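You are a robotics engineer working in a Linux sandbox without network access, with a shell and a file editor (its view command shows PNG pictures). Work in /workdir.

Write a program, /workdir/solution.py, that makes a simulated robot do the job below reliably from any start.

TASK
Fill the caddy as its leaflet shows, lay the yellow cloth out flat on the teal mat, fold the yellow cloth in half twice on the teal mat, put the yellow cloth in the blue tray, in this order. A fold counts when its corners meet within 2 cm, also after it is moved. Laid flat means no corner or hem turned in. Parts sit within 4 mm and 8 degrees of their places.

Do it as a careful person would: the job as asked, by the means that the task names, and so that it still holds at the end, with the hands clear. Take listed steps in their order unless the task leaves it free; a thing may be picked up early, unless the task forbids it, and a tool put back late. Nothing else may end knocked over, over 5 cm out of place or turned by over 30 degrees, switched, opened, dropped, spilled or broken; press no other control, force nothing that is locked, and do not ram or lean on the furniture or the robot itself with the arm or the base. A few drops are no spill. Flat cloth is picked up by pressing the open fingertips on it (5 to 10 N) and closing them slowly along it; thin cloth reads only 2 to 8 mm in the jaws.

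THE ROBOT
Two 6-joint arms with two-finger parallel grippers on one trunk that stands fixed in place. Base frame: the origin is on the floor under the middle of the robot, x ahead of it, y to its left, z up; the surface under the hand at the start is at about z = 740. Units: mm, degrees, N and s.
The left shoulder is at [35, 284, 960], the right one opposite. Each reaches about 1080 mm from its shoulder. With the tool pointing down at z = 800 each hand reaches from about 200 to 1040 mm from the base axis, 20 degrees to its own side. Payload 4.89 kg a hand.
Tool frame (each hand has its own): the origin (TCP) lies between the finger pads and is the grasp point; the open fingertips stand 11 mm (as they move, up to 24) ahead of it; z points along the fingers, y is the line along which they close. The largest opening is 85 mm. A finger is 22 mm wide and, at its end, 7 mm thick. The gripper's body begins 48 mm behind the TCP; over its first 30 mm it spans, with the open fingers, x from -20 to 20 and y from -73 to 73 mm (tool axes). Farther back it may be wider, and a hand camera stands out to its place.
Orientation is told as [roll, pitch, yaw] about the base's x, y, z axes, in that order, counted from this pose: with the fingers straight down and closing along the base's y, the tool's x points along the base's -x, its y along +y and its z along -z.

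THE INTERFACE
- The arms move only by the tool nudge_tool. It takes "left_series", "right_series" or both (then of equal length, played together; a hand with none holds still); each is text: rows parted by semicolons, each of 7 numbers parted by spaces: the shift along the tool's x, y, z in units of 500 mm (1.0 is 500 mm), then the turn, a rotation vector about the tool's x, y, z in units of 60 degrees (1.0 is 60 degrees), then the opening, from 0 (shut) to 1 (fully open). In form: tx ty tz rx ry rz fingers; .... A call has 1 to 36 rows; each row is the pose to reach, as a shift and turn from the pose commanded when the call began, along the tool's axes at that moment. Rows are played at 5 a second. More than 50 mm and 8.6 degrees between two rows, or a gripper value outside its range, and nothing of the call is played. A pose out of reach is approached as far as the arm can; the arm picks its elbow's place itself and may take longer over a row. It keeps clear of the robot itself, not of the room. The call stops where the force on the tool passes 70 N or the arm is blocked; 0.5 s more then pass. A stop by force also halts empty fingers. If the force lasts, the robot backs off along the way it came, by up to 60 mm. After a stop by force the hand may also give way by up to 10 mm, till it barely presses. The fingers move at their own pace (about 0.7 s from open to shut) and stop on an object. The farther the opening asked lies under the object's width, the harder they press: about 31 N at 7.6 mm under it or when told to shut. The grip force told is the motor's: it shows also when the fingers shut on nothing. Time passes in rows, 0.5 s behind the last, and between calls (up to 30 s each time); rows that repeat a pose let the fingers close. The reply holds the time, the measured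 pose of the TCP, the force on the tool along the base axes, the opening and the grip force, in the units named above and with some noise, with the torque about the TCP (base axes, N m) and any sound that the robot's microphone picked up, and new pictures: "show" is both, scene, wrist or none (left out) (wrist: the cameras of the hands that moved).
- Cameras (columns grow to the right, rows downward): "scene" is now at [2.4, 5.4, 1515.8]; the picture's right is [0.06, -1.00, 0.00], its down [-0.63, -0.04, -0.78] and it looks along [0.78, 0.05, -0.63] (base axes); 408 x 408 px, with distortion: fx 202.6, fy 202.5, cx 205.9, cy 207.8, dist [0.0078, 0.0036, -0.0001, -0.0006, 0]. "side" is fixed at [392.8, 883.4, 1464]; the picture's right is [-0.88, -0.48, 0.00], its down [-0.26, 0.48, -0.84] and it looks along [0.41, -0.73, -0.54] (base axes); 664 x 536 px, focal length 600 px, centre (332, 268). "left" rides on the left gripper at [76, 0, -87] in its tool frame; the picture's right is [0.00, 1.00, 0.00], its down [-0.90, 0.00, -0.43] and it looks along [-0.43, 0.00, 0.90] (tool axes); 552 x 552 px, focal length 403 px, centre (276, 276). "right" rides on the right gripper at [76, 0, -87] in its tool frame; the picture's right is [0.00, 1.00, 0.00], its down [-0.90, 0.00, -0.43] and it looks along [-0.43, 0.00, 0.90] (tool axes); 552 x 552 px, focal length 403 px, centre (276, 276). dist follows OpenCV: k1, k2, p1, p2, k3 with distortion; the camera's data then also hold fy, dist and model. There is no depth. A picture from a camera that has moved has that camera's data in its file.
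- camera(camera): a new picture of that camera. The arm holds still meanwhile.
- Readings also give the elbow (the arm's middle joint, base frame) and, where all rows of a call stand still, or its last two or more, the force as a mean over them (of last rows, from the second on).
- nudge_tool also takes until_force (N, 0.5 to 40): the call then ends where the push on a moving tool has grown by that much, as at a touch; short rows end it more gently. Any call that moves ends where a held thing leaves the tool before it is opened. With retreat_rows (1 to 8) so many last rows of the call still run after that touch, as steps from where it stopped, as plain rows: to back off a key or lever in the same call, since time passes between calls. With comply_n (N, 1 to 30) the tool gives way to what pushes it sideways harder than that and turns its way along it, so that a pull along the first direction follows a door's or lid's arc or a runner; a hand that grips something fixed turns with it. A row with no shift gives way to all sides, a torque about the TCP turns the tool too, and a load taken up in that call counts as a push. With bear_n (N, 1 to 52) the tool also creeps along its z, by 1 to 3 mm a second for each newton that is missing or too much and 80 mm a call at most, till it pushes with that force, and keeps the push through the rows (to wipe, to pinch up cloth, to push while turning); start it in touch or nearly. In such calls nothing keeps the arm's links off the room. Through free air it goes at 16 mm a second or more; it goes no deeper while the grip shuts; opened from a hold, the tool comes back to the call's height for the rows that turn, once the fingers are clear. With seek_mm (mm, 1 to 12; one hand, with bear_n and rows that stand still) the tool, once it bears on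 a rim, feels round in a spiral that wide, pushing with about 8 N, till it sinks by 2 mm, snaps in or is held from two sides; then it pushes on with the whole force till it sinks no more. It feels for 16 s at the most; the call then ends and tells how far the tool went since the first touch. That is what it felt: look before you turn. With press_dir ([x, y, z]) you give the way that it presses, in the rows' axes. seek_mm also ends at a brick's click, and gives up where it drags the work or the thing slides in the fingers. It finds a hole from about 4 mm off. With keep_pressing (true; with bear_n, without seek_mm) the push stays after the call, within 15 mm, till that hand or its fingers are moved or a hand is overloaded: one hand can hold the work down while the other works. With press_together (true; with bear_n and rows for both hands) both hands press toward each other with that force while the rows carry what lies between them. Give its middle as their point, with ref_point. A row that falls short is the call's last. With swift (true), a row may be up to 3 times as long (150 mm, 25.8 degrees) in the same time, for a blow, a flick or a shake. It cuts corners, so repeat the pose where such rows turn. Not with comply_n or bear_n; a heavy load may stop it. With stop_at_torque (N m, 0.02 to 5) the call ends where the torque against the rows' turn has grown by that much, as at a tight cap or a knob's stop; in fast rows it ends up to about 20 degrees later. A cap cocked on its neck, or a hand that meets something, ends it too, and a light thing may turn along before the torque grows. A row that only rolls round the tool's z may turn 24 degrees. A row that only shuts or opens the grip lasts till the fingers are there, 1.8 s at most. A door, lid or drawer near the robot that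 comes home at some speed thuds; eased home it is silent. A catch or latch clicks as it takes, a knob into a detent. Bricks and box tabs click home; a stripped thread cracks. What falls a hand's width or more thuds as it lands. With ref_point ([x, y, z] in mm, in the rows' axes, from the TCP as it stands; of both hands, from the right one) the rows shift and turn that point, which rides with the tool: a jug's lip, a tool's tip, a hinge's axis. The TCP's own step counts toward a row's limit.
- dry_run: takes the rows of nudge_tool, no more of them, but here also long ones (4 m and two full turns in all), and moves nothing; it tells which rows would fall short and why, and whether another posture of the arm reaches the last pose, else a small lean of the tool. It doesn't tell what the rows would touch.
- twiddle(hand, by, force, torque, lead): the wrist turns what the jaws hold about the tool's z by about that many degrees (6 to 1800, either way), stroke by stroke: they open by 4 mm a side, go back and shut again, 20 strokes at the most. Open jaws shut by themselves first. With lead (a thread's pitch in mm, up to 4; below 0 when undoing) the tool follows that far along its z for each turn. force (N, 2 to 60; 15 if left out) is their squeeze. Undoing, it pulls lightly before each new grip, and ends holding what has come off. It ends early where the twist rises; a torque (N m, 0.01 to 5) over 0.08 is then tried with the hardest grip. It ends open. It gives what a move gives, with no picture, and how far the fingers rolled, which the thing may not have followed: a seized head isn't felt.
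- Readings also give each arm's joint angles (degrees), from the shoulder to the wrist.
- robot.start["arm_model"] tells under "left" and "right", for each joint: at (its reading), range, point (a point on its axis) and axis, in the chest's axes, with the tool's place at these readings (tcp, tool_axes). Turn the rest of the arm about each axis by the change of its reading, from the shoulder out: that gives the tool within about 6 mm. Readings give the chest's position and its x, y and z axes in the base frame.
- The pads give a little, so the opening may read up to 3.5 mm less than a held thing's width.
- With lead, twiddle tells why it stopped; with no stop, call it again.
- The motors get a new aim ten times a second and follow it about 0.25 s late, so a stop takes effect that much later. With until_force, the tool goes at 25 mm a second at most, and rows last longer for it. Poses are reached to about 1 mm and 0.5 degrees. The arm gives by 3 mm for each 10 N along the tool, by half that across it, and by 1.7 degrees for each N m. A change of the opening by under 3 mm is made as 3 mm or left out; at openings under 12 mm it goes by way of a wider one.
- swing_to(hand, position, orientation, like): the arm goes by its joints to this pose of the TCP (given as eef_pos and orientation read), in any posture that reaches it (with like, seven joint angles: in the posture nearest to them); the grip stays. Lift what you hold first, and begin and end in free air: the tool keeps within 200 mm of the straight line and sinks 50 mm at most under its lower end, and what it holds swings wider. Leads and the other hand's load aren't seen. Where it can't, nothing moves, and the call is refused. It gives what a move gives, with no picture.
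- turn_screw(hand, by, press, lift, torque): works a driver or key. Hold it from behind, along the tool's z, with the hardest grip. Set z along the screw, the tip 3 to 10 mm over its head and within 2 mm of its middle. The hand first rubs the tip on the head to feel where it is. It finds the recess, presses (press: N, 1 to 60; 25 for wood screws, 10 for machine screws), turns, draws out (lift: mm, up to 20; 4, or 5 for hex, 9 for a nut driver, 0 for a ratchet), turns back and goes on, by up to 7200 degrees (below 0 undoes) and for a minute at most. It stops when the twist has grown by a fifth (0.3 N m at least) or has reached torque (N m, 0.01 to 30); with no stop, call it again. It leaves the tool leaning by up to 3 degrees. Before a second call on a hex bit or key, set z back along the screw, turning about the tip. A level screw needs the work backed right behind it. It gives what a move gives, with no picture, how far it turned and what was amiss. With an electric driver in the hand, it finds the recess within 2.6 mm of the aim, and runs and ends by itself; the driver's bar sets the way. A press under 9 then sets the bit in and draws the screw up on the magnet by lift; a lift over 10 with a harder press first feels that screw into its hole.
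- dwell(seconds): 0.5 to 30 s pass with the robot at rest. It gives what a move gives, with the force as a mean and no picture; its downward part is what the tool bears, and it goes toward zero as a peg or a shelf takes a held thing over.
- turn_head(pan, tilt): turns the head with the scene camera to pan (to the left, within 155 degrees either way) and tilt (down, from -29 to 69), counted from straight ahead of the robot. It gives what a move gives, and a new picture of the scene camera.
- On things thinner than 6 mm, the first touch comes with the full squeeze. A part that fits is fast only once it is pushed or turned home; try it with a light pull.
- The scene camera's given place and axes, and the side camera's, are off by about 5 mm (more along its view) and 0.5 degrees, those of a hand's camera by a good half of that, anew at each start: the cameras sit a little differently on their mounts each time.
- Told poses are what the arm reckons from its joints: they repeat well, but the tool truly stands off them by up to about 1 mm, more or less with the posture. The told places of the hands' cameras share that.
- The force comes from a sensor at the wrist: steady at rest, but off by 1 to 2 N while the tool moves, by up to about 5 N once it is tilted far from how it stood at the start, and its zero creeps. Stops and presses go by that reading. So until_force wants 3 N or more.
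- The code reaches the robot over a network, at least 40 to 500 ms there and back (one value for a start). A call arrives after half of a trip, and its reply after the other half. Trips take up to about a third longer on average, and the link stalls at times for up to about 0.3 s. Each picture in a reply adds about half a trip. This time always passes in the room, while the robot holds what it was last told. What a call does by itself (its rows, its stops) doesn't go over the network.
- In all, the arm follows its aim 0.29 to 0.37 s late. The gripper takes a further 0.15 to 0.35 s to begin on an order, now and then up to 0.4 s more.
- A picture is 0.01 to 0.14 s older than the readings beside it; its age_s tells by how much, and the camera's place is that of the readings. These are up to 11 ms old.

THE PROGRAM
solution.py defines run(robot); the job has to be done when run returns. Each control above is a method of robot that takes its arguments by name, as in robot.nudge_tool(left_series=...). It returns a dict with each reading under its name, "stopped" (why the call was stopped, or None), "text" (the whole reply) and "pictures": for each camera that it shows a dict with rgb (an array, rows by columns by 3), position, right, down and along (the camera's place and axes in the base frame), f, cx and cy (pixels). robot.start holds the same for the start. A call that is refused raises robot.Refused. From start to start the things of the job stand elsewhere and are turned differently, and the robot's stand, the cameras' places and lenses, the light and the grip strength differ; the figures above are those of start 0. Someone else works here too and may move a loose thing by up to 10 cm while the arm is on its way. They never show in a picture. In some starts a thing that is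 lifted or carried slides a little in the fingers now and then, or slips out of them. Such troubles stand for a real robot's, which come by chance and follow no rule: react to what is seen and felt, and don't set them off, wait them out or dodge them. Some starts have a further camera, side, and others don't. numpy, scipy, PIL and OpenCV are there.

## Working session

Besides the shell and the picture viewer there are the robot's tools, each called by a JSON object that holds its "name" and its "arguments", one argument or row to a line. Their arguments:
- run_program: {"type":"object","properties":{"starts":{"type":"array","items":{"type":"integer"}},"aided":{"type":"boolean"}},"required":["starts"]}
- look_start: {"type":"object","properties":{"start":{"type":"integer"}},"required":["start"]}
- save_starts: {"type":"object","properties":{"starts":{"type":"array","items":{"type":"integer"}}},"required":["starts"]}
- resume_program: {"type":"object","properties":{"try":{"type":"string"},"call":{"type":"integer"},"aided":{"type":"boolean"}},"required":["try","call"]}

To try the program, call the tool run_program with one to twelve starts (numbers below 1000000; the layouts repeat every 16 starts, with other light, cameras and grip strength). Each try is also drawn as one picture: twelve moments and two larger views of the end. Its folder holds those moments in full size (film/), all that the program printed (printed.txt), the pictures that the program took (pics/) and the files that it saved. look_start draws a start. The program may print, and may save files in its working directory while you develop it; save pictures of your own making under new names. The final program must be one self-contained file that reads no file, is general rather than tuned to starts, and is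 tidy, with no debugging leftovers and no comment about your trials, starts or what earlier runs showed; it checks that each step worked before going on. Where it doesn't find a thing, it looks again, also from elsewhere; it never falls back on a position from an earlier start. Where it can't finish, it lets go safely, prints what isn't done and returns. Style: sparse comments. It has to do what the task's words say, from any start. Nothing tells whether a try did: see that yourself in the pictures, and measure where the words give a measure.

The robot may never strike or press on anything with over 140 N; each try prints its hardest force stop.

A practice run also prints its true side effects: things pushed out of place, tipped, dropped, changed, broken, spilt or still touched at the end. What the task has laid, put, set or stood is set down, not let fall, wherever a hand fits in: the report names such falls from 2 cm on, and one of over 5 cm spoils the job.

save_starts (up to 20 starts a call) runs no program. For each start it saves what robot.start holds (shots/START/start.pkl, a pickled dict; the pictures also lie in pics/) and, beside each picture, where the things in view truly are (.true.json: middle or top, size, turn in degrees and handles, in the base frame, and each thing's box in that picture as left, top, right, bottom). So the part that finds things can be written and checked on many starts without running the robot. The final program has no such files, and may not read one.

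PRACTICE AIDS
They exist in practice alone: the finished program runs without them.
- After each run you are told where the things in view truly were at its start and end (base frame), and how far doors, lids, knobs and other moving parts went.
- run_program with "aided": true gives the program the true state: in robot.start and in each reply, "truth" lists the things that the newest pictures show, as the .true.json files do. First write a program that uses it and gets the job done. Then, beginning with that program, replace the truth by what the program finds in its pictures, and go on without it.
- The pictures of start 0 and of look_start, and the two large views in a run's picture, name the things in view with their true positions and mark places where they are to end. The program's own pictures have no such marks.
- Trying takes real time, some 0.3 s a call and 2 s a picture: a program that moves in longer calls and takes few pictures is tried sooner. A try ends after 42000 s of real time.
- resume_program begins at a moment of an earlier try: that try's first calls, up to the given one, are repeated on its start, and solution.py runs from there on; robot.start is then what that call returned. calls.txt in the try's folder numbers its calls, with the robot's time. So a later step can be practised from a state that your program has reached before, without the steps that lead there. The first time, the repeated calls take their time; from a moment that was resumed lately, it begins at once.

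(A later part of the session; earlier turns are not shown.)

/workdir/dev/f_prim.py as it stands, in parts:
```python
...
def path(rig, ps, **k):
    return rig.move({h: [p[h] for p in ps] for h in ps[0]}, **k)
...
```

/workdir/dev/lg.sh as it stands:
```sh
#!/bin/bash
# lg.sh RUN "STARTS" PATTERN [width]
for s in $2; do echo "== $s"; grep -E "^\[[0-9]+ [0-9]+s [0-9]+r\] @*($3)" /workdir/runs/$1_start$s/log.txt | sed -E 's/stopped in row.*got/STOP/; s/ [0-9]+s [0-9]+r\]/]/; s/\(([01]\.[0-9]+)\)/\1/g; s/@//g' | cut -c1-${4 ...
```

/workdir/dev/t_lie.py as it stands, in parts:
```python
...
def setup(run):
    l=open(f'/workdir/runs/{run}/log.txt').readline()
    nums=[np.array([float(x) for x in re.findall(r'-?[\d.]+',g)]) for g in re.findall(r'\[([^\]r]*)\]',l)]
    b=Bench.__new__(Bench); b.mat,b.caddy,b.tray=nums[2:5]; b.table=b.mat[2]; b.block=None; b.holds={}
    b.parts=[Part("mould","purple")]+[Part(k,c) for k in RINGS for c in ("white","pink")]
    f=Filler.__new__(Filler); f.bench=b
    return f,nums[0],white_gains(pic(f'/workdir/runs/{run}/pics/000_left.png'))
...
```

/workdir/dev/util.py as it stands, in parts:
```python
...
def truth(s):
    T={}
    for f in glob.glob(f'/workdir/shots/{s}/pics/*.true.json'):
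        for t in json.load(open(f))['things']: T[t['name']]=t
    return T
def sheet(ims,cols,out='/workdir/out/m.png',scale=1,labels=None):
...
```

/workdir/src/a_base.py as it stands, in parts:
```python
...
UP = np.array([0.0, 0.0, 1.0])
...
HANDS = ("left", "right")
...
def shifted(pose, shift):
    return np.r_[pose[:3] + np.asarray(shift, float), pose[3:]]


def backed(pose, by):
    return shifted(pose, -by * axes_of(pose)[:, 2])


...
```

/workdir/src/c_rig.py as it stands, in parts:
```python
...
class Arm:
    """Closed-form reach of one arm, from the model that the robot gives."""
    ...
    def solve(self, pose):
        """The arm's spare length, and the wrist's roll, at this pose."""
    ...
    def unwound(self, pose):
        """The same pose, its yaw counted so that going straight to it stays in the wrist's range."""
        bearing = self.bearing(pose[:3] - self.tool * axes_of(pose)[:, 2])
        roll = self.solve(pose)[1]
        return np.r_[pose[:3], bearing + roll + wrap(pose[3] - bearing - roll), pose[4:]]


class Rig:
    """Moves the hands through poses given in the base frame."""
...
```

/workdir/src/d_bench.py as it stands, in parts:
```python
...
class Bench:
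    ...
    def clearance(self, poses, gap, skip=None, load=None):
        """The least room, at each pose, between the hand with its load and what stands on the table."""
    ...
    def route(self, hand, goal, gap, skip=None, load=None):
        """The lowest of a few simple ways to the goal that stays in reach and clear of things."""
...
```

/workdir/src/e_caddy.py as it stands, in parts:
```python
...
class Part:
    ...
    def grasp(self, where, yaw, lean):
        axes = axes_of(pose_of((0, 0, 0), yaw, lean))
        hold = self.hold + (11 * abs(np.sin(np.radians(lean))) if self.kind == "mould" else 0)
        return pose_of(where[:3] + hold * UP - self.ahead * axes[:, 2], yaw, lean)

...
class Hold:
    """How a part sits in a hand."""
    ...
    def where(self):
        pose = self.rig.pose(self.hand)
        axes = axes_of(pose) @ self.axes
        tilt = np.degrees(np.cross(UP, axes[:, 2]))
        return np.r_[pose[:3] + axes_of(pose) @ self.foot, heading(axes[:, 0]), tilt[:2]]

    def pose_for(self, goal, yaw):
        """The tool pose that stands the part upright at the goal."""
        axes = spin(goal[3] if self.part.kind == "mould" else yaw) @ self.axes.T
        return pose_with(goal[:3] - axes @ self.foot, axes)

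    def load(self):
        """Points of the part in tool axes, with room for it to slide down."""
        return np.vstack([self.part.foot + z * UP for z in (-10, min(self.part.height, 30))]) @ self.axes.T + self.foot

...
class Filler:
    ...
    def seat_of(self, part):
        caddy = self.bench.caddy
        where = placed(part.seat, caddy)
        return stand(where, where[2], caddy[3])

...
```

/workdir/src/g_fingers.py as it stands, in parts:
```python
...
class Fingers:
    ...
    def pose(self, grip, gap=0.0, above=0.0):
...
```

{"name": "run_program", "arguments": {
  "starts": [0,1,2,4,5,7,10,12],
  "aided": true
}}

```text
start 0: the program ran to its end; ended at 494 s after 225 calls; force stops 0; side effects: none; picture: runs/055_start0/film.png
truly, at the start (base frame, mm): pouring caddy middle [871.0, 415.0, 762.0], turned 125.0 degrees; three-well mould middle [823.0, -18.0, 750.0], turned 68.0 degrees; pink silicone cup middle [654.0, -118.0, 773.0], turned -98.0 degrees; pink mica pot middle [838.0, 134.0, 762.0], turned 105.0 degrees; pink stirring rod middle [633.0, 283.0, 800.0], turned 4.0 degrees; white silicone cup middle [962.0, 85.0, 773.0], turned 92.0 degrees; white mica pot middle [765.0, 91.0, 762.0], turned -23.0 degrees; white stirring rod middle [629.0, 339.0, 800.0], turned 4.0 degrees; yellow cloth middle [979.0, -329.0, 760.0], its own corners [[910.0, -360.0, 743.0], [994.0, -433.0, 750.0], [1000.0, -312.0, 784.0], [946.0, -191.0, 741.0]], 27% lying open; teal mat top [820.0, 0.0, 742.0], turned -90.0 degrees; pour tray top [730.0, -335.0, 744.0], turned -90.0 degrees; rod block middle [631.0, 311.0, 757.0], turned -86.0 degrees; blue tray middle [730.0, -335.0, 751.0], turned -90.0 degrees
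truly, at the end (base frame, mm): pouring caddy middle [864.0, 491.0, 762.0], turned 133.0 degrees; three-well mould middle [899.0, 523.0, 760.0], turned 133.0 degrees; pink silicone cup middle [886.0, 406.0, 783.0], turned 39.0 degrees; pink mica pot middle [957.0, 460.0, 772.0], turned 97.0 degrees; pink stirring rod middle [843.0, 440.0, 807.0], turned 17.0 degrees; white silicone cup middle [781.0, 520.0, 783.0], turned 137.0 degrees; white mica pot middle [840.0, 587.0, 772.0], turned -93.0 degrees; white stirring rod middle [811.0, 475.0, 807.0], turned 6.0 degrees; yellow cloth middle [979.0, -329.0, 760.0], its own corners [[910.0, -360.0, 743.0], [994.0, -433.0, 750.0], [1000.0, -312.0, 784.0], [946.0, -191.0, 741.0]], 27% lying open; teal mat top [820.0, 0.0, 742.0], turned -90.0 degrees; pour tray top [730.0, -335.0, 744.0], turned -90.0 degrees; rod block middle [631.0, 311.0, 757.0], turned -86.0 degrees; blue tray middle [730.0, -335.0, 751.0], turned -90.0 degrees

start 1: the program ran to its end; ended at 360 s after 174 calls; force stops 0; side effects: pour jar pink on the floor; picture: runs/055_start1/film.png
truly, at the start (base frame, mm): pouring caddy middle [867.0, 452.0, 762.0], turned -172.0 degrees; three-well mould middle [768.0, 32.0, 750.0], turned -7.0 degrees; pink silicone cup middle [750.0, 111.0, 773.0], turned 74.0 degrees; pink mica pot middle [704.0, -55.0, 762.0], turned 145.0 degrees; pink stirring rod middle [663.0, 392.0, 800.0], turned -19.0 degrees; white silicone cup middle [860.0, 281.0, 773.0], turned 78.0 degrees; white mica pot middle [760.0, 190.0, 762.0], turned -24.0 degrees; white stirring rod middle [681.0, 445.0, 800.0], turned -19.0 degrees; yellow cloth middle [964.0, -273.0, 759.0], its own corners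 [[906.0, -261.0, 741.0], [949.0, -367.0, 741.0], [938.0, -366.0, 764.0], [1051.0, -158.0, 741.0]], 28% lying open; teal mat top [820.0, 100.0, 742.0], turned -90.0 degrees; pour tray top [730.0, -235.0, 744.0], turned -90.0 degrees; blue tray middle [730.0, -235.0, 751.0], turned -90.0 degrees; rod block middle [672.0, 418.0, 757.0], turned -109.0 degrees
truly, at the end (base frame, mm): pouring caddy middle [857.0, 528.0, 762.0], turned -170.0 degrees; three-well mould middle [849.0, 574.0, 760.0], turned -170.0 degrees; pink silicone cup middle [750.0, 111.0, 773.0], turned 74.0 degrees; pink mica pot middle [64.0, 310.0, 21.0], turned 75.0 degrees; pink stirring rod middle [662.0, 391.0, 800.0], turned -18.0 degrees; white silicone cup middle [860.0, 281.0, 773.0], turned 78.0 degrees; white mica pot middle [764.0, 560.0, 772.0], turned 67.0 degrees; white stirring rod middle [680.0, 444.0, 800.0], turned -18.0 degrees; yellow cloth middle [964.0, -273.0, 759.0], its own corners [[906.0, -261.0, 741.0], [949.0, -367.0, 741.0], [938.0, -366.0, 764.0], [1051.0, -158.0, 741.0]], 28% lying open; teal mat top [820.0, 100.0, 742.0], turned -90.0 degrees; pour tray top [730.0, -235.0, 744.0], turned -90.0 degrees; blue tray middle [730.0, -235.0, 751.0], turned -90.0 degrees; rod block middle [670.0, 417.0, 757.0], turned -108.0 degrees
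in find
    part.where = bench.search(part.name, finder, first) if where is None else where
                 ~~~~~~~~~~~~^^^^^^^^^^^^^^^^^^^^^^^^^^
  File "solution.py", line 755, in search
    raise Trouble(f"the {name} is nowhere to be seen")
<run_path>.Trouble: the pink pot is nowhere to be seen

start 2: the program ran to its end; ended at 98 s after 44 calls; force stops 0; side effects: none; picture: runs/055_start2/film.png
truly, at the start (base frame, mm): pouring caddy middle [872.0, 392.0, 762.0], turned -68.0 degrees; three-well mould middle [881.0, 78.0, 750.0], turned -19.0 degrees; pink silicone cup middle [729.0, 196.0, 773.0], turned -57.0 degrees; pink mica pot middle [854.0, -30.0, 762.0], turned -94.0 degrees; pink stirring rod middle [669.0, 284.0, 800.0], turned -21.0 degrees; white silicone cup middle [700.0, -109.0, 773.0], turned -5.0 degrees; white mica pot middle [870.0, 175.0, 762.0], turned -87.0 degrees; white stirring rod middle [689.0, 337.0, 800.0], turned -21.0 degrees; yellow cloth middle [958.0, -337.0, 766.0], its own corners [[901.0, -353.0, 746.0], [967.0, -440.0, 749.0], [917.0, -349.0, 783.0], [956.0, -204.0, 741.0]], 22% lying open; teal mat top [820.0, 0.0, 742.0], turned -90.0 degrees; pour tray top [730.0, -335.0, 744.0], turned -90.0 degrees; rod block middle [679.0, 311.0, 757.0], turned -111.0 degrees; blue tray middle [730.0, -335.0, 751.0], turned -90.0 degrees
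truly, at the end (base frame, mm): pouring caddy middle [872.0, 392.0, 762.0], turned -68.0 degrees; three-well mould middle [786.0, 371.0, 760.0], turned -68.0 degrees; pink silicone cup middle [729.0, 196.0, 773.0], turned -57.0 degrees; pink mica pot middle [854.0, -30.0, 762.0], turned -94.0 degrees; pink stirring rod middle [669.0, 284.0, 800.0], turned -21.0 degrees; white silicone cup middle [700.0, -109.0, 773.0], turned -5.0 degrees; white mica pot middle [870.0, 175.0, 762.0], turned -87.0 degrees; white stirring rod middle [689.0, 337.0, 800.0], turned -21.0 degrees; yellow cloth middle [958.0, -337.0, 766.0], its own corners [[901.0, -353.0, 746.0], [967.0, -440.0, 749.0], [917.0, -349.0, 783.0], [956.0, -204.0, 741.0]], 22% lying open; teal mat top [820.0, 0.0, 742.0], turned -90.0 degrees; pour tray top [730.0, -335.0, 744.0], turned -90.0 degrees; rod block middle [679.0, 311.0, 757.0], turned -111.0 degrees; blue tray middle [730.0, -335.0, 751.0], turned -90.0 degrees; caddy leaflet middle [1135.0, 338.0, 873.0], turned -88.0 degrees
215, in run
    Filler(bench).run(views)
    ~~~~~~~~~~~~~~~~~^^^^^^^
  File "solution.py", line 954, in run
    self.bring(part)
    ~~~~~~~~~~^^^^^^
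  File "solution.py", line 1159, in bring
    raise Trouble(f"the {part.name} is out of reach")
<run_path>.Trouble: the purple mould is out of reach

start 4: the program ran to its end; ended at 358 s after 159 calls; force stops 0; side effects: none; picture: runs/055_start4/film.png
truly, at the start (base frame, mm): pouring caddy middle [876.0, 397.0, 762.0], turned -30.0 degrees; three-well mould middle [870.0, 27.0, 750.0], turned 90.0 degrees; pink silicone cup middle [750.0, 107.0, 773.0], turned -6.0 degrees; pink mica pot middle [736.0, -65.0, 762.0], turned 111.0 degrees; pink stirring rod middle [673.0, 272.0, 800.0], turned 5.0 degrees; white silicone cup middle [656.0, 150.0, 773.0], turned -59.0 degrees; white mica pot middle [900.0, 182.0, 762.0], turned 57.0 degrees; white stirring rod middle [669.0, 328.0, 800.0], turned 5.0 degrees; yellow cloth middle [992.0, -373.0, 761.0], its own corners [[938.0, -397.0, 747.0], [1024.0, -474.0, 755.0], [1074.0, -416.0, 786.0], [963.0, -240.0, 741.0]], 25% lying open; teal mat top [820.0, 0.0, 742.0], turned -90.0 degrees; pour tray top [730.0, -335.0, 744.0], turned -90.0 degrees; rod block middle [671.0, 300.0, 757.0], turned -85.0 degrees; blue tray middle [730.0, -335.0, 751.0], turned -90.0 degrees
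truly, at the end (base frame, mm): pouring caddy middle [876.0, 397.0, 762.0], turned -30.0 degrees; three-well mould middle [853.0, 356.0, 760.0], turned -31.0 degrees; pink silicone cup middle [831.0, 472.0, 783.0], turned 12.0 degrees; pink mica pot middle [778.0, 399.0, 772.0], turned 140.0 degrees; pink stirring rod middle [881.0, 452.0, 807.0], turned -66.0 degrees; white silicone cup middle [965.0, 393.0, 783.0], turned -171.0 degrees; white mica pot middle [927.0, 313.0, 772.0], turned 67.0 degrees; white stirring rod middle [923.0, 427.0, 807.0], turned -86.0 degrees; yellow cloth middle [992.0, -373.0, 761.0], its own corners [[938.0, -397.0, 747.0], [1024.0, -474.0, 755.0], [1074.0, -416.0, 786.0], [963.0, -240.0, 741.0]], 25% lying open; teal mat top [820.0, 0.0, 742.0], turned -90.0 degrees; pour tray top [730.0, -335.0, 744.0], turned -90.0 degrees; rod block middle [671.0, 300.0, 757.0], turned -85.0 degrees; blue tray middle [730.0, -335.0, 751.0], turned -90.0 degrees

start 5: the program ran to its end; ended at 105 s after 45 calls; force stops 0; side effects: pour mould is still touched; picture: runs/055_start5/film.png
truly, at the start (base frame, mm): pouring caddy middle [894.0, 521.0, 762.0], turned 104.0 degrees; three-well mould middle [755.0, 160.0, 750.0], turned -10.0 degrees; pink silicone cup middle [707.0, 57.0, 773.0], turned -32.0 degrees; pink mica pot middle [969.0, 168.0, 762.0], turned 134.0 degrees; pink stirring rod middle [652.0, 350.0, 800.0], turned -8.0 degrees; white silicone cup middle [799.0, -57.0, 773.0], turned -155.0 degrees; white mica pot middle [705.0, 236.0, 762.0], turned 54.0 degrees; white stirring rod middle [660.0, 406.0, 800.0], turned -8.0 degrees; yellow cloth middle [975.0, -199.0, 758.0], its own corners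 [[913.0, -185.0, 741.0], [937.0, -309.0, 741.0], [969.0, -299.0, 741.0], [1067.0, -85.0, 741.0]], 31% lying open; teal mat top [820.0, 100.0, 742.0], turned -90.0 degrees; pour tray top [730.0, -235.0, 744.0], turned -90.0 degrees; rod block middle [656.0, 378.0, 757.0], turned -98.0 degrees; blue tray middle [730.0, -235.0, 751.0], turned -90.0 degrees
truly, at the end (base frame, mm): pouring caddy middle [894.0, 521.0, 762.0], turned 104.0 degrees; three-well mould middle [919.0, 477.0, 791.0], turned 97.0 degrees; pink silicone cup middle [707.0, 57.0, 773.0], turned -32.0 degrees; pink mica pot middle [969.0, 168.0, 762.0], turned 134.0 degrees; pink stirring rod middle [652.0, 350.0, 800.0], turned -8.0 degrees; white silicone cup middle [799.0, -57.0, 773.0], turned -155.0 degrees; white mica pot middle [705.0, 236.0, 762.0], turned 54.0 degrees; white stirring rod middle [660.0, 406.0, 800.0], turned -8.0 degrees; yellow cloth middle [975.0, -199.0, 758.0], its own corners [[913.0, -185.0, 741.0], [937.0, -309.0, 741.0], [969.0, -299.0, 741.0], [1067.0, -85.0, 741.0]], 31% lying open; teal mat top [820.0, 100.0, 742.0], turned -90.0 degrees; pour tray top [730.0, -235.0, 744.0], turned -90.0 degrees; caddy leaflet middle [1152.0, 432.0, 873.0], turned -92.0 degrees; rod block middle [656.0, 378.0, 757.0], turned -98.0 degrees; blue tray middle [730.0, -235.0, 751.0], turned -90.0 degrees
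^^^^^^
  File "solution.py", line 711, in travel
    path = self.route(hand, goal, max(gap, self.rig.gap(hand)), hold and hold.part, hold and hold.load())
  File "solution.py", line 705, in route
    raise Trouble(f"no free way for the {hand} hand")
<run_path>.Trouble: no free way for the left hand

start 7: the program ran to its end; ended at 110 s after 49 calls; force stops 0; side effects: none; picture: runs/055_start7/film.png
truly, at the start (base frame, mm): pouring caddy middle [879.0, 517.0, 762.0], turned 165.0 degrees; three-well mould middle [808.0, -54.0, 750.0], turned -15.0 degrees; pink silicone cup middle [690.0, 229.0, 773.0], turned 69.0 degrees; pink mica pot middle [920.0, 185.0, 762.0], turned 30.0 degrees; pink stirring rod middle [651.0, 403.0, 800.0], turned -15.0 degrees; white silicone cup middle [761.0, 112.0, 773.0], turned -66.0 degrees; white mica pot middle [865.0, 99.0, 762.0], turned 176.0 degrees; white stirring rod middle [665.0, 457.0, 800.0], turned -15.0 degrees; yellow cloth middle [971.0, -245.0, 762.0], its own corners [[905.0, -247.0, 753.0], [953.0, -346.0, 748.0], [910.0, -248.0, 756.0], [1039.0, -139.0, 741.0]], 21% lying open; teal mat top [820.0, 100.0, 742.0], turned -90.0 degrees; pour tray top [730.0, -235.0, 744.0], turned -90.0 degrees; blue tray middle [730.0, -235.0, 751.0], turned -90.0 degrees; rod block middle [658.0, 430.0, 757.0], turned -105.0 degrees
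truly, at the end (base frame, mm): 
215, in run
    Filler(bench).run(views)
    ~~~~~~~~~~~~~~~~~^^^^^^^
  File "solution.py", line 954, in run
    self.bring(part)
    ~~~~~~~~~~^^^^^^
  File "solution.py", line 1159, in bring
    raise Trouble(f"the {part.name} is out of reach")
<run_path>.Trouble: the purple mould is out of reach

start 10: the program ran to its end; ended at 374 s after 148 calls; force stops 0; side effects: none; picture: runs/055_start10/film.png
truly, at the start (base frame, mm): pouring caddy middle [911.0, 379.0, 762.0], turned -98.0 degrees; three-well mould middle [624.0, -85.0, 750.0], turned -128.0 degrees; pink silicone cup middle [897.0, -70.0, 773.0], turned -158.0 degrees; pink mica pot middle [830.0, 149.0, 762.0], turned 12.0 degrees; pink stirring rod middle [684.0, 283.0, 800.0], turned 15.0 degrees; white silicone cup middle [740.0, -137.0, 773.0], turned -103.0 degrees; white mica pot middle [758.0, -47.0, 762.0], turned -63.0 degrees; white stirring rod middle [669.0, 338.0, 800.0], turned 15.0 degrees; yellow cloth middle [938.0, -380.0, 765.0], its own corners [[866.0, -401.0, 742.0], [942.0, -492.0, 746.0], [889.0, -453.0, 769.0], [926.0, -274.0, 741.0]], 21% lying open; teal mat top [820.0, 0.0, 742.0], turned -90.0 degrees; pour tray top [730.0, -335.0, 744.0], turned -90.0 degrees; rod block middle [676.0, 311.0, 757.0], turned -75.0 degrees; blue tray middle [730.0, -335.0, 751.0], turned -90.0 degrees
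truly, at the end (base frame, mm): pouring caddy middle [911.0, 379.0, 762.0], turned -98.0 degrees; three-well mould middle [866.0, 386.0, 760.0], turned -97.0 degrees; pink silicone cup middle [959.0, 399.0, 815.0], turned -87.0 degrees; pink mica pot middle [876.0, 470.0, 772.0], turned -101.0 degrees; pink stirring rod middle [684.0, 283.0, 800.0], turned 15.0 degrees; white silicone cup middle [943.0, 297.0, 783.0], turned -41.0 degrees; white mica pot middle [854.0, 299.0, 772.0], turned 49.0 degrees; white stirring rod middle [669.0, 338.0, 800.0], turned 15.0 degrees; yellow cloth middle [938.0, -380.0, 765.0], its own corners [[866.0, -401.0, 742.0], [942.0, -492.0, 746.0], [889.0, -453.0, 769.0], [926.0, -274.0, 741.0]], 21% lying open; teal mat top [820.0, 0.0, 742.0], turned -90.0 degrees; pour tray top [730.0, -335.0, 744.0], turned -90.0 degrees; blue tray middle [730.0, -335.0, 751.0], turned -90.0 degrees; rod block middle [676.0, 311.0, 757.0], turned -75.0 degrees
in find
    part.where = bench.search(part.name, finder, first) if where is None else where
                 ~~~~~~~~~~~~^^^^^^^^^^^^^^^^^^^^^^^^^^
  File "solution.py", line 755, in search
    raise Trouble(f"the {name} is nowhere to be seen")
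<run_path>.Trouble: the pink cup is nowhere to be seen

start 12: the program ran to its end; ended at 102 s after 44 calls; force stops 0; side effects: pour mould is still touched; picture: runs/055_start12/film.png
truly, at the start (base frame, mm): pouring caddy middle [889.0, 602.0, 762.0], turned 113.0 degrees; three-well mould middle [864.0, 256.0, 750.0], turned 130.0 degrees; pink silicone cup middle [755.0, 335.0, 773.0], turned -108.0 degrees; pink mica pot middle [757.0, 64.0, 762.0], turned 136.0 degrees; pink stirring rod middle [675.0, 451.0, 800.0], turned -3.0 degrees; white silicone cup middle [638.0, 193.0, 773.0], turned 22.0 degrees; white mica pot middle [764.0, 219.0, 762.0], turned 32.0 degrees; white stirring rod middle [678.0, 507.0, 800.0], turned -3.0 degrees; yellow cloth middle [1006.0, -96.0, 763.0], its own corners [[933.0, -108.0, 741.0], [1002.0, -208.0, 748.0], [972.0, -177.0, 767.0], [1030.0, 46.0, 745.0]], 23% lying open; teal mat top [820.0, 200.0, 742.0], turned -90.0 degrees; pour tray top [730.0, -135.0, 744.0], turned -90.0 degrees; blue tray middle [730.0, -135.0, 751.0], turned -90.0 degrees; rod block middle [676.0, 479.0, 757.0], turned -93.0 degrees
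truly, at the end (base frame, mm): pouring caddy middle [889.0, 602.0, 762.0], turned 113.0 degrees; three-well mould middle [927.0, 617.0, 789.0], turned 113.0 degrees; pink silicone cup middle [755.0, 335.0, 773.0], turned -108.0 degrees; pink mica pot middle [757.0, 64.0, 762.0], turned 136.0 degrees; pink stirring rod middle [675.0, 451.0, 800.0], turned -3.0 degrees; white silicone cup middle [638.0, 193.0, 773.0], turned 22.0 degrees; white mica pot middle [764.0, 219.0, 762.0], turned 32.0 degrees; white stirring rod middle [678.0, 507.0, 800.0], turned -3.0 degrees; yellow cloth middle [1006.0, -96.0, 763.0], its own corners [[933.0, -108.0, 741.0], [1002.0, -208.0, 748.0], [972.0, -177.0, 767.0], [1030.0, 46.0, 745.0]], 23% lying open; teal mat top [820.0, 200.0, 742.0], turned -90.0 degrees; pour tray top [730.0, -135.0, 744.0], turned -90.0 degrees; caddy leaflet middle [1152.0, 510.0, 873.0], turned -86.0 degrees; rod block middle [676.0, 479.0, 757.0], turned -93.0 degrees; blue tray middle [730.0, -135.0, 751.0], turned -90.0 degrees
^^^^^^
  File "solution.py", line 711, in travel
    path = self.route(hand, goal, max(gap, self.rig.gap(hand)), hold and hold.part, hold and hold.load())
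  File "solution.py", line 705, in route
    raise Trouble(f"no free way for the {hand} hand")
<run_path>.Trouble: no free way for the left hand
```

```bash
cd /workdir && bash dev/lg.sh 055 "0 1 2 4 5 7 10 12" 'DROPPED|found|bring up|LOST|truth|astray|CADDY|stopped' 125 | sed 's/ | $//'
```

```text
== 0
[34] DROPPED purple mould [-2.5 -26.1]
[34] LOST [895.7 428 781.1 124.4 -0.1 0.1]
[38] astray (0.91, [890.1, 494.9, 757.6, 130.2, -0.6, 0.1])
[38] found purple mould False [890.2 495 757.6 130 ]
[38] truth [890.0, 495.0, 765.0], 0, 130.0)
[46] CADDY MOVED
[66] DROPPED white pot [91 81.4]
[66] LOST [743.8 504.4 784.8 -17.9 -0.1 0.1]
[70] astray (0.6, None)
[72] found white pot False [735.1 464.2 739.7 0 ]
[72] truth [735.0, 464.0, 760.0], 0, -35.0)
[105] DROPPED white cup [100.8 52.5]
[105] LOST [759.5 530.4 786.8 -17.7 -0.2 0.2]
[109] astray (0.6, None)
[111] found white cup True [750.2 432.5 739.7 243 ]
[111] truth [749.0, 431.0, 765.0], 84, -20.0)
[115] astray (0.6, None)
[117] found white cup True [750.6 432.3 739.7 243 ]
[117] truth [749.0, 431.0, 765.0], 84, -20.0)
[117] bring up white cup False left [750.6 432.3 771.6 -117 -0 0 ] [691.6 -10.3 741.7 180 ] 180.0
[134] found white cup True [692.6 -8.3 741.7 180.1]
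[134] truth [690.0, -8.0, 767.0], 84, -83.0)
[134] bring up white cup True left [666.9 -8.3 773.5 180.1 -45 0 ] [691.6 -10.3 741.7 0 ] 340.0
[166] DROPPED pink cup [-118.4 74.4]
[166] LOST [888.1 354.7 785.4 2.5 -0.4 0.2]
[170] astray (0.6, None)
[172] found pink cup True [839.2 252.7 739.7 242.9]
[172] truth [838.0, 251.0, 765.0], 84, -34.0)
[174] found pink cup True [839.7 251.8 739.7 242.8]
[174] truth [838.0, 251.0, 765.0], 84, -34.0)
[174] bring up pink cup True left [827.9 229 771.5 242.8 -45 0 ] [691.6 -90.3 741.7 0 ] 330.0
== 1
[31] found white cup False [860.4 281.7 742.3 0 ]
[31] truth [860.0, 281.0, 773.0], 0, 78.0)
[51] DROPPED purple mould [72.4 -80.8]
[51] LOST [783.6 521.4 780.9 -171.9 -0.4 0.1]
[55] astray (0.61, [764.9, 632.1, 740 , 12.5, -8.3, -1.8])
[61] found purple mould False [765.3 632.6 740.3 192.5]
[61] truth [765.0, 632.0, 748.0], 0, -168.0)
[69] CADDY MOVED
[85] DROPPED white pot [-87.1 -4.7]
[85] LOST [943.6 547 785.2 19.8 -0.1 0.3]
[89] astray (0.6, None)
[89] found white pot True [946.3 558.8 759.1 101.3]
[89] truth [947.0, 554.0, 777.0], 70, 150.0)
[93] astray (0.6, None)
[93] found white pot True [946.5 558.7 759.5 101.3]
[93] truth [947.0, 554.0, 777.0], 70, 150.0)
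[93] bring up white pot False left [947.8 550.9 785.9 101.3 16.7 -0.4] [691.4 190 742.3 135 ] 135.0
[107] found white pot True [699.8 196.7 742.3 134.3]
[107] truth [698.0, 197.0, 763.0], 88, -138.0)
[109] found white pot True [699.9 196.5 742.3 134.4]
[109] truth [698.0, 197.0, 763.0], 88, -138.0)
[109] bring up white pot True left [688.4 208.3 768.1 134.4 -45 0 ] [691.4 190 742.3 0 ] 350.0
[141] DROPPED pink pot [119.7 36.1]
[141] LOST [744.3 471.6 786.4 20.2 0.1 0.3]
[145] astray (0.6, None)
[174] truth [64.0, 310.0, 21.0], 88, 75.0)
== 2
[31] found pink cup False [726.8 196.1 742.5 0 ]
[31] truth [729.0, 196.0, 773.0], 5, -57.0)
[38] DROPPED purple mould [-24.8 -79.9]
[38] LOST [788 384.6 781.8 -67.6 -0.3 -0.2]
[42] astray (0.6, None)
[44] found purple mould False [786 370.8 740.5 291.6]
[44] truth [786.0, 371.0, 760.0], 35, -68.0)
== 4
[29] found white pot False [900.8 181.4 742.7 0 ]
[29] truth [900.0, 182.0, 762.0], 0, 57.0)
[36] DROPPED purple mould [-70.9 -47.8]
[36] LOST [790 391.3 784.7 -30.5 0.2 0.1]
[40] astray (0.80, [790.4, 392.6, 761.2, 148.9, -0.3, 0.6])
[40] found purple mould False [789.7 392.3 761.2 329 ]
[40] truth [790.0, 392.0, 769.0], 0, -31.0)
[86] DROPPED white cup [-103.4 39 ]
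[86] LOST [807.5 482 788.8 9.2 -0 0.3]
[90] astray (0.6, None)
[92] found white cup True [731.8 504.1 740.7 126.4]
[92] truth [730.0, 505.0, 765.0], 84, -79.0)
[94] found white cup True [731.8 503.9 740.7 125.6]
[94] truth [730.0, 505.0, 765.0], 84, -79.0)
[94] bring up white cup True left [716.9 524.8 772.5 125.6 -45 0 ] [690.5 -89.4 742.7 0 ] 330.0
== 5
[34] DROPPED purple mould [-17.3 -14 ]
[34] LOST [912.9 507 782.1 103.7 -0.5 -0.2]
[38] astray (0.79, [918.3, 477.1, 757.9, 97.5, 0.8, -9.5])
[38] found purple mould False [918 476.9 757.9 97.6]
[38] truth [918.0, 477.0, 765.0], 13, 98.0)
== 7
[35] DROPPED purple mould [78.1 -65.2]
[35] LOST [819.9 600.4 782.9 165 -0.2 0.1]
[39] astray (0.69, [833.6, 670.9, 745.1, 167.8, -6.7, 4.5])
[47] found purple mould False [842 674.8 740.4 165.9]
[47] truth [808.0, -54.0, 750.0], 0, -15.0)
== 10
[60] DROPPED pink pot [116.9 8.4]
[60] LOST [905.5 262.5 786.4 52.7 0 -0 ]
[64] astray (0.6, None)
[66] found pink pot True [862.1 214.3 740.8 223.9]
[66] truth [861.0, 213.0, 761.0], 88, 128.0)
[70] found pink pot True [861.3 214.1 740.8 223.7]
[70] truth [861.0, 213.0, 761.0], 88, 128.0)
[70] bring up pink pot True left [849.4 202.8 766.6 223.7 -45 0 ] [689.8 -49.8 742.8 0 ] 330.0
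[115] DROPPED pink cup [-23.7 45 ]
[115] LOST [961.9 399.1 790.4 42.7 0.2 0.1]
[119] astray (0.6, None)
[148] truth [959.0, 399.0, 815.0], 0, -87.0)
== 12
[34] DROPPED purple mould [27.6 -34.6]
[34] LOST [909.5 641.4 783.4 112.9 0.2 -0.1]
[38] astray (0.86, [926 , 617 , 755.3, 113.9, 0.6, -4.7])
[38] found purple mould False [925.5 617.1 755.3 113 ]
[38] truth [926.0, 617.0, 764.0], 9, 113.0)
```

```bash
cd /workdir && for s in 5 12; do sed -n '/found purple/,$p' runs/055_start$s/log.txt | cut -c1-150 | grep -v '^ ' | head -8;  grep -E 'line [0-9]+, in' runs/055_start$s/log.txt | sed 's/.*in //' | tr '\n' ' '; echo; tail -1 runs/055_start$s/truth.jsonl | cut -c1-330; done; cd dev; cat > t_mould.py <<'E'
from t_lie import *
import pickle
st=pickle.load(open('/workdir/runs/054_start46/state.pkl','rb'))['start']
class R: pass
for run,w in (('055_start2',[786,370.8,740.5,291.6,0,0]),('055_start7',[842,674.8,740.4,165.9,0,0]),('055_start5',[918,476.9,757.9,97.6,.8,-9.5]),('055_start12',[925.5,617.1,755.3,113,.6,-4.7])):
    f,m,g=setup(run); f.rig=f.bench.rig=R(); f.rig.arms={h:Arm(st,h) for h in HANDS}
    p=f.bench.parts[0]; p.where=np.array(w,float); arm=f.rig.arms['left']; print(run)
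    for lean in (0,9,-9,17,-17,25,-25):
        print('  ',lean,[(round(arm.solve(q:=p.grasp(p.where,p.where[3]+y,lean))[0]),round(arm.solve(shifted(q,40*UP))[0]),round(arm.solve(q)[1]),round(f.bench.clearance([q,backed(q,25)],p.opening,p).min(),1)) for y in (0,180)], 'seat',[(round(arm.solve(shifted(q:=p.grasp(f.seat_of(p),f.seat_of(p)[3]+y,lean),30*UP))[0])) for y in (0,180)])
E
python3 t_mould.py
```

```text
[38 88s 82r] found purple mould False [918 476.9 757.9 97.6] | 
[38 88s 82r] truth [918.0, 477.0, 765.0], 13, 98.0) | 
[38 88s 82r] bring purple mould left True -9 98 104 [918 476.9 757.9 97.6] | 
[41 96s 88r] seen [0.1 0.4 0 0 ] | 
[44 103s 95r] gripped 47.6 16.3 None | 
[45 105s 97r] lifted 47.6 16.1 None | 
[45 105s 97r] Traceback (most recent call last):
<run_path>.Trouble: no free way for the left hand
run run bring put _slip carry travel route 
{"n": 45, "name": "nudge_tool", "opts": {}, "stopped": null, "left_eef_pos": [918.1, 480.4, 814.1], "left_orientation": [0.2, 8.9, 97.6], "left_wrist_force": [0.3, 0.0, -1.5], "left_ft_torque": [-0.02, 0.03, -0.03], "left_finger_gap": 47.6, "left_gripper_force": 16.1, "right_eef_pos": [539.8, -379.1, 1021.6], "right_orientation"
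[38 91s 85r] found purple mould False [925.5 617.1 755.3 113 ] | 
[38 91s 85r] truth [926.0, 617.0, 764.0], 9, 113.0) | 
[38 91s 85r] bring purple mould left True 0 293 293 [925.5 617.1 755.3 113 ] | 
[40 93s 87r] seen [2.1 0.8 0 0.1] | 
[43 100s 93r] gripped 47.3 14.2 None | 
[44 102s 95r] lifted 47.3 13.9 None | 
[44 102s 96r] Traceback (most recent call last):
<run_path>.Trouble: no free way for the left hand
run run bring put _slip carry travel route 
{"n": 44, "name": "nudge_tool", "opts": {}, "stopped": null, "left_eef_pos": [927.6, 617.7, 810.0], "left_orientation": [-0.1, -0.4, -67.0], "left_wrist_force": [0.4, 0.2, -1.2], "left_ft_torque": [-0.05, 0.06, 0.01], "left_finger_gap": 47.3, "left_gripper_force": 13.9, "right_eef_pos": [540.4, -380.0, 1020.5], "right_orientatio
055_start2
   0 [(200, 195, -75, np.float64(-5.5)), (200, 195, 105, np.float64(-5.5))] seat [152, 152]
   9 [(217, 212, -78, np.float64(-5.5)), (181, 176, 108, np.float64(-5.5))] seat [170, 133]
   -9 [(181, 176, -72, np.float64(-5.5)), (217, 212, 102, np.float64(-5.5))] seat [133, 170]
   17 [(230, 226, -81, np.float64(-5.5)), (163, 158, 111, np.float64(-5.5))] seat [184, 116]
   -17 [(163, 158, -69, np.float64(-5.5)), (230, 226, 99, np.float64(-5.5))] seat [116, 184]
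   25 [(242, 238, -83, np.float64(-5.4)), (144, 140, 115, np.float64(-5.4))] seat [196, 97]
   -25 [(144, 140, -65, np.float64(-5.4)), (242, 238, 97, np.float64(-5.4))] seat [97, 196]
055_start7
   0 [(104, 100, 138, np.float64(9.2)), (104, 100, -42, np.float64(9.2))] seat [78, 78]
   9 [(67, 63, 141, np.float64(9.2)), (138, 135, -43, np.float64(9.2))] seat [39, 116]
   -9 [(138, 135, 137, np.float64(9.2)), (67, 63, -39, np.float64(9.2))] seat [116, 39]
   17 [(34, 30, 143, np.float64(9.2)), (167, 164, -44, np.float64(9.2))] seat [3, 148]
   -17 [(167, 164, 136, np.float64(9.2)), (34, 30, -37, np.float64(9.2))] seat [148, 3]
   25 [(1, -3, 146, np.float64(9.2)), (193, 191, -44, np.float64(9.2))] seat [-32, 177]
   -25 [(193, 191, 136, np.float64(9.2)), (1, -3, -34, np.float64(9.2))] seat [177, -32]
055_start5
   0 [(64, 60, 85, np.float64(3.4)), (64, 60, -95, np.float64(3.4))] seat [35, 35]
   9 [(61, 56, 88, np.float64(3.4)), (66, 61, -98, np.float64(6.9))] seat [29, 39]
   -9 [(66, 61, 82, np.float64(6.9)), (61, 56, -92, np.float64(3.4))] seat [39, 29]
   17 [(57, 52, 90, np.float64(3.4)), (66, 62, -101, np.float64(8.9))] seat [24, 41]
   -17 [(66, 62, 79, np.float64(8.9)), (57, 52, -90, np.float64(3.4))] seat [41, 24]
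   25 [(52, 48, 92, np.float64(3.5)), (65, 61, -104, np.float64(8.7))] seat [17, 42]
   -25 [(65, 61, 76, np.float64(8.7)), (52, 48, -88, np.float64(3.5))] seat [42, 17]
055_start12
   0 [(37, 32, 91, np.float64(9.7)), (37, 32, -89, np.float64(9.7))] seat [26, 26]
   9 [(29, 24, 94, np.float64(9.7)), (43, 39, -91, np.float64(9.7))] seat [18, 33]
   -9 [(43, 39, 89, np.float64(9.7)), (29, 24, -86, np.float64(9.7))] seat [33, 18]
   17 [(20, 16, 97, np.float64(9.7)), (47, 43, -94, np.float64(9.7))] seat [11, 37]
   -17 [(47, 43, 86, np.float64(9.7)), (20, 16, -83, np.float64(9.7))] seat [37, 11]
   25 [(11, 8, 99, np.float64(9.8)), (50, 47, -96, np.float64(9.8))] seat [2, 40]
   -25 [(50, 47, 84, np.float64(9.8)), (11, 8, -81, np.float64(9.8))] seat [40, 2]
```

```bash
cd /workdir/dev; cat > t_mould2.py <<'E'
from t_lie import *
import pickle
st=pickle.load(open('/workdir/runs/054_start46/state.pkl','rb'))['start']
for run,w,n in (('055_start5',[918.1,477.3,757.9,97.6,.8,-9.5],44),('055_start12',[927.6,617.9,755.3,113,.6,-4.7],43)):
    f,m,g=setup(run); rig=f.rig=f.bench.rig=Rig.__new__(Rig); rig.arms={h:Arm(st,h) for h in HANDS}
    R={r['n']:r for r in map(json.loads,open(f'/workdir/runs/{run}/truth.jsonl'))}
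    p=f.bench.parts[0]; p.where=np.array(w,float); rig.reply=R[n]; hold=Hold(rig,'left',p,p.where); rig.reply=R[n+1]; arm=rig.arms['left']
    goal=shifted(hold.pose_for(f.seat_of(p),0),30*UP); print(run,rig.pose('left'),goal,arm.unwound(goal),arm.solve(goal),arm.solve(rig.pose('left')),f.bench.clearance([rig.pose('left'),goal],47,p,hold.load()))
    try: print(f.bench.route('left',goal,47,p,hold.load()))
    except Exception as e: print(e)
E
python3 t_mould2.py; cd ..; sed -n '/found purple/,$p' runs/055_start7/log.txt | cut -c1-150 | grep -v '^ ' | head; python3 - <<'E'
import sys,glob; sys.path.insert(0,'dev')
from util import *
a=sorted(glob.glob('runs/055_start7/pics/*_left.png')); b=sorted(glob.glob('runs/055_start2/pics/*_left.png'))
sheet([a[-7],a[-2],a[-1],b[-3]],4,scale=.62,labels=['7 a','7 b','7 c','2'])
E
```

```text
055_start5 [918.1 480.4 814.1  97.6  -8.9   0.2] [943.7 536.7 813.6 105.4  -8.2   9.8] [943.7 536.7 813.6 105.4  -8.2   9.8] (np.float64(-10.393483925535861), np.float64(85.78560121815899)) (np.float64(61.73263791740203), np.float64(81.99076633833675)) [ 4.8 11. ]
no free way for the left hand
055_start12 [927.6 617.7 810.  -67.    0.4  -0.1] [934.7 621.2 811.5 -67.   -0.9  -4.6] [934.7 621.2 811.5 -67.   -0.9  -4.6] (np.float64(3.0111661261856852), np.float64(-88.28115656929161)) (np.float64(31.660407273434885), np.float64(-88.60330591819816)) [10.3 11. ]
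no free way for the left hand
[47 107s 104r] found purple mould False [842 674.8 740.4 165.9] | 
[47 107s 104r] truth [808.0, -54.0, 750.0], 0, -15.0) | 
[47 107s 104r] bring purple mould left True 0 346 345 [842 674.8 740.4 165.9] | 
[49 110s 107r] seen [-0.8 -7.7 0 182.2] | 
[49 110s 107r] Traceback (most recent call last):
<run_path>.Trouble: the purple mould is out of reach
```

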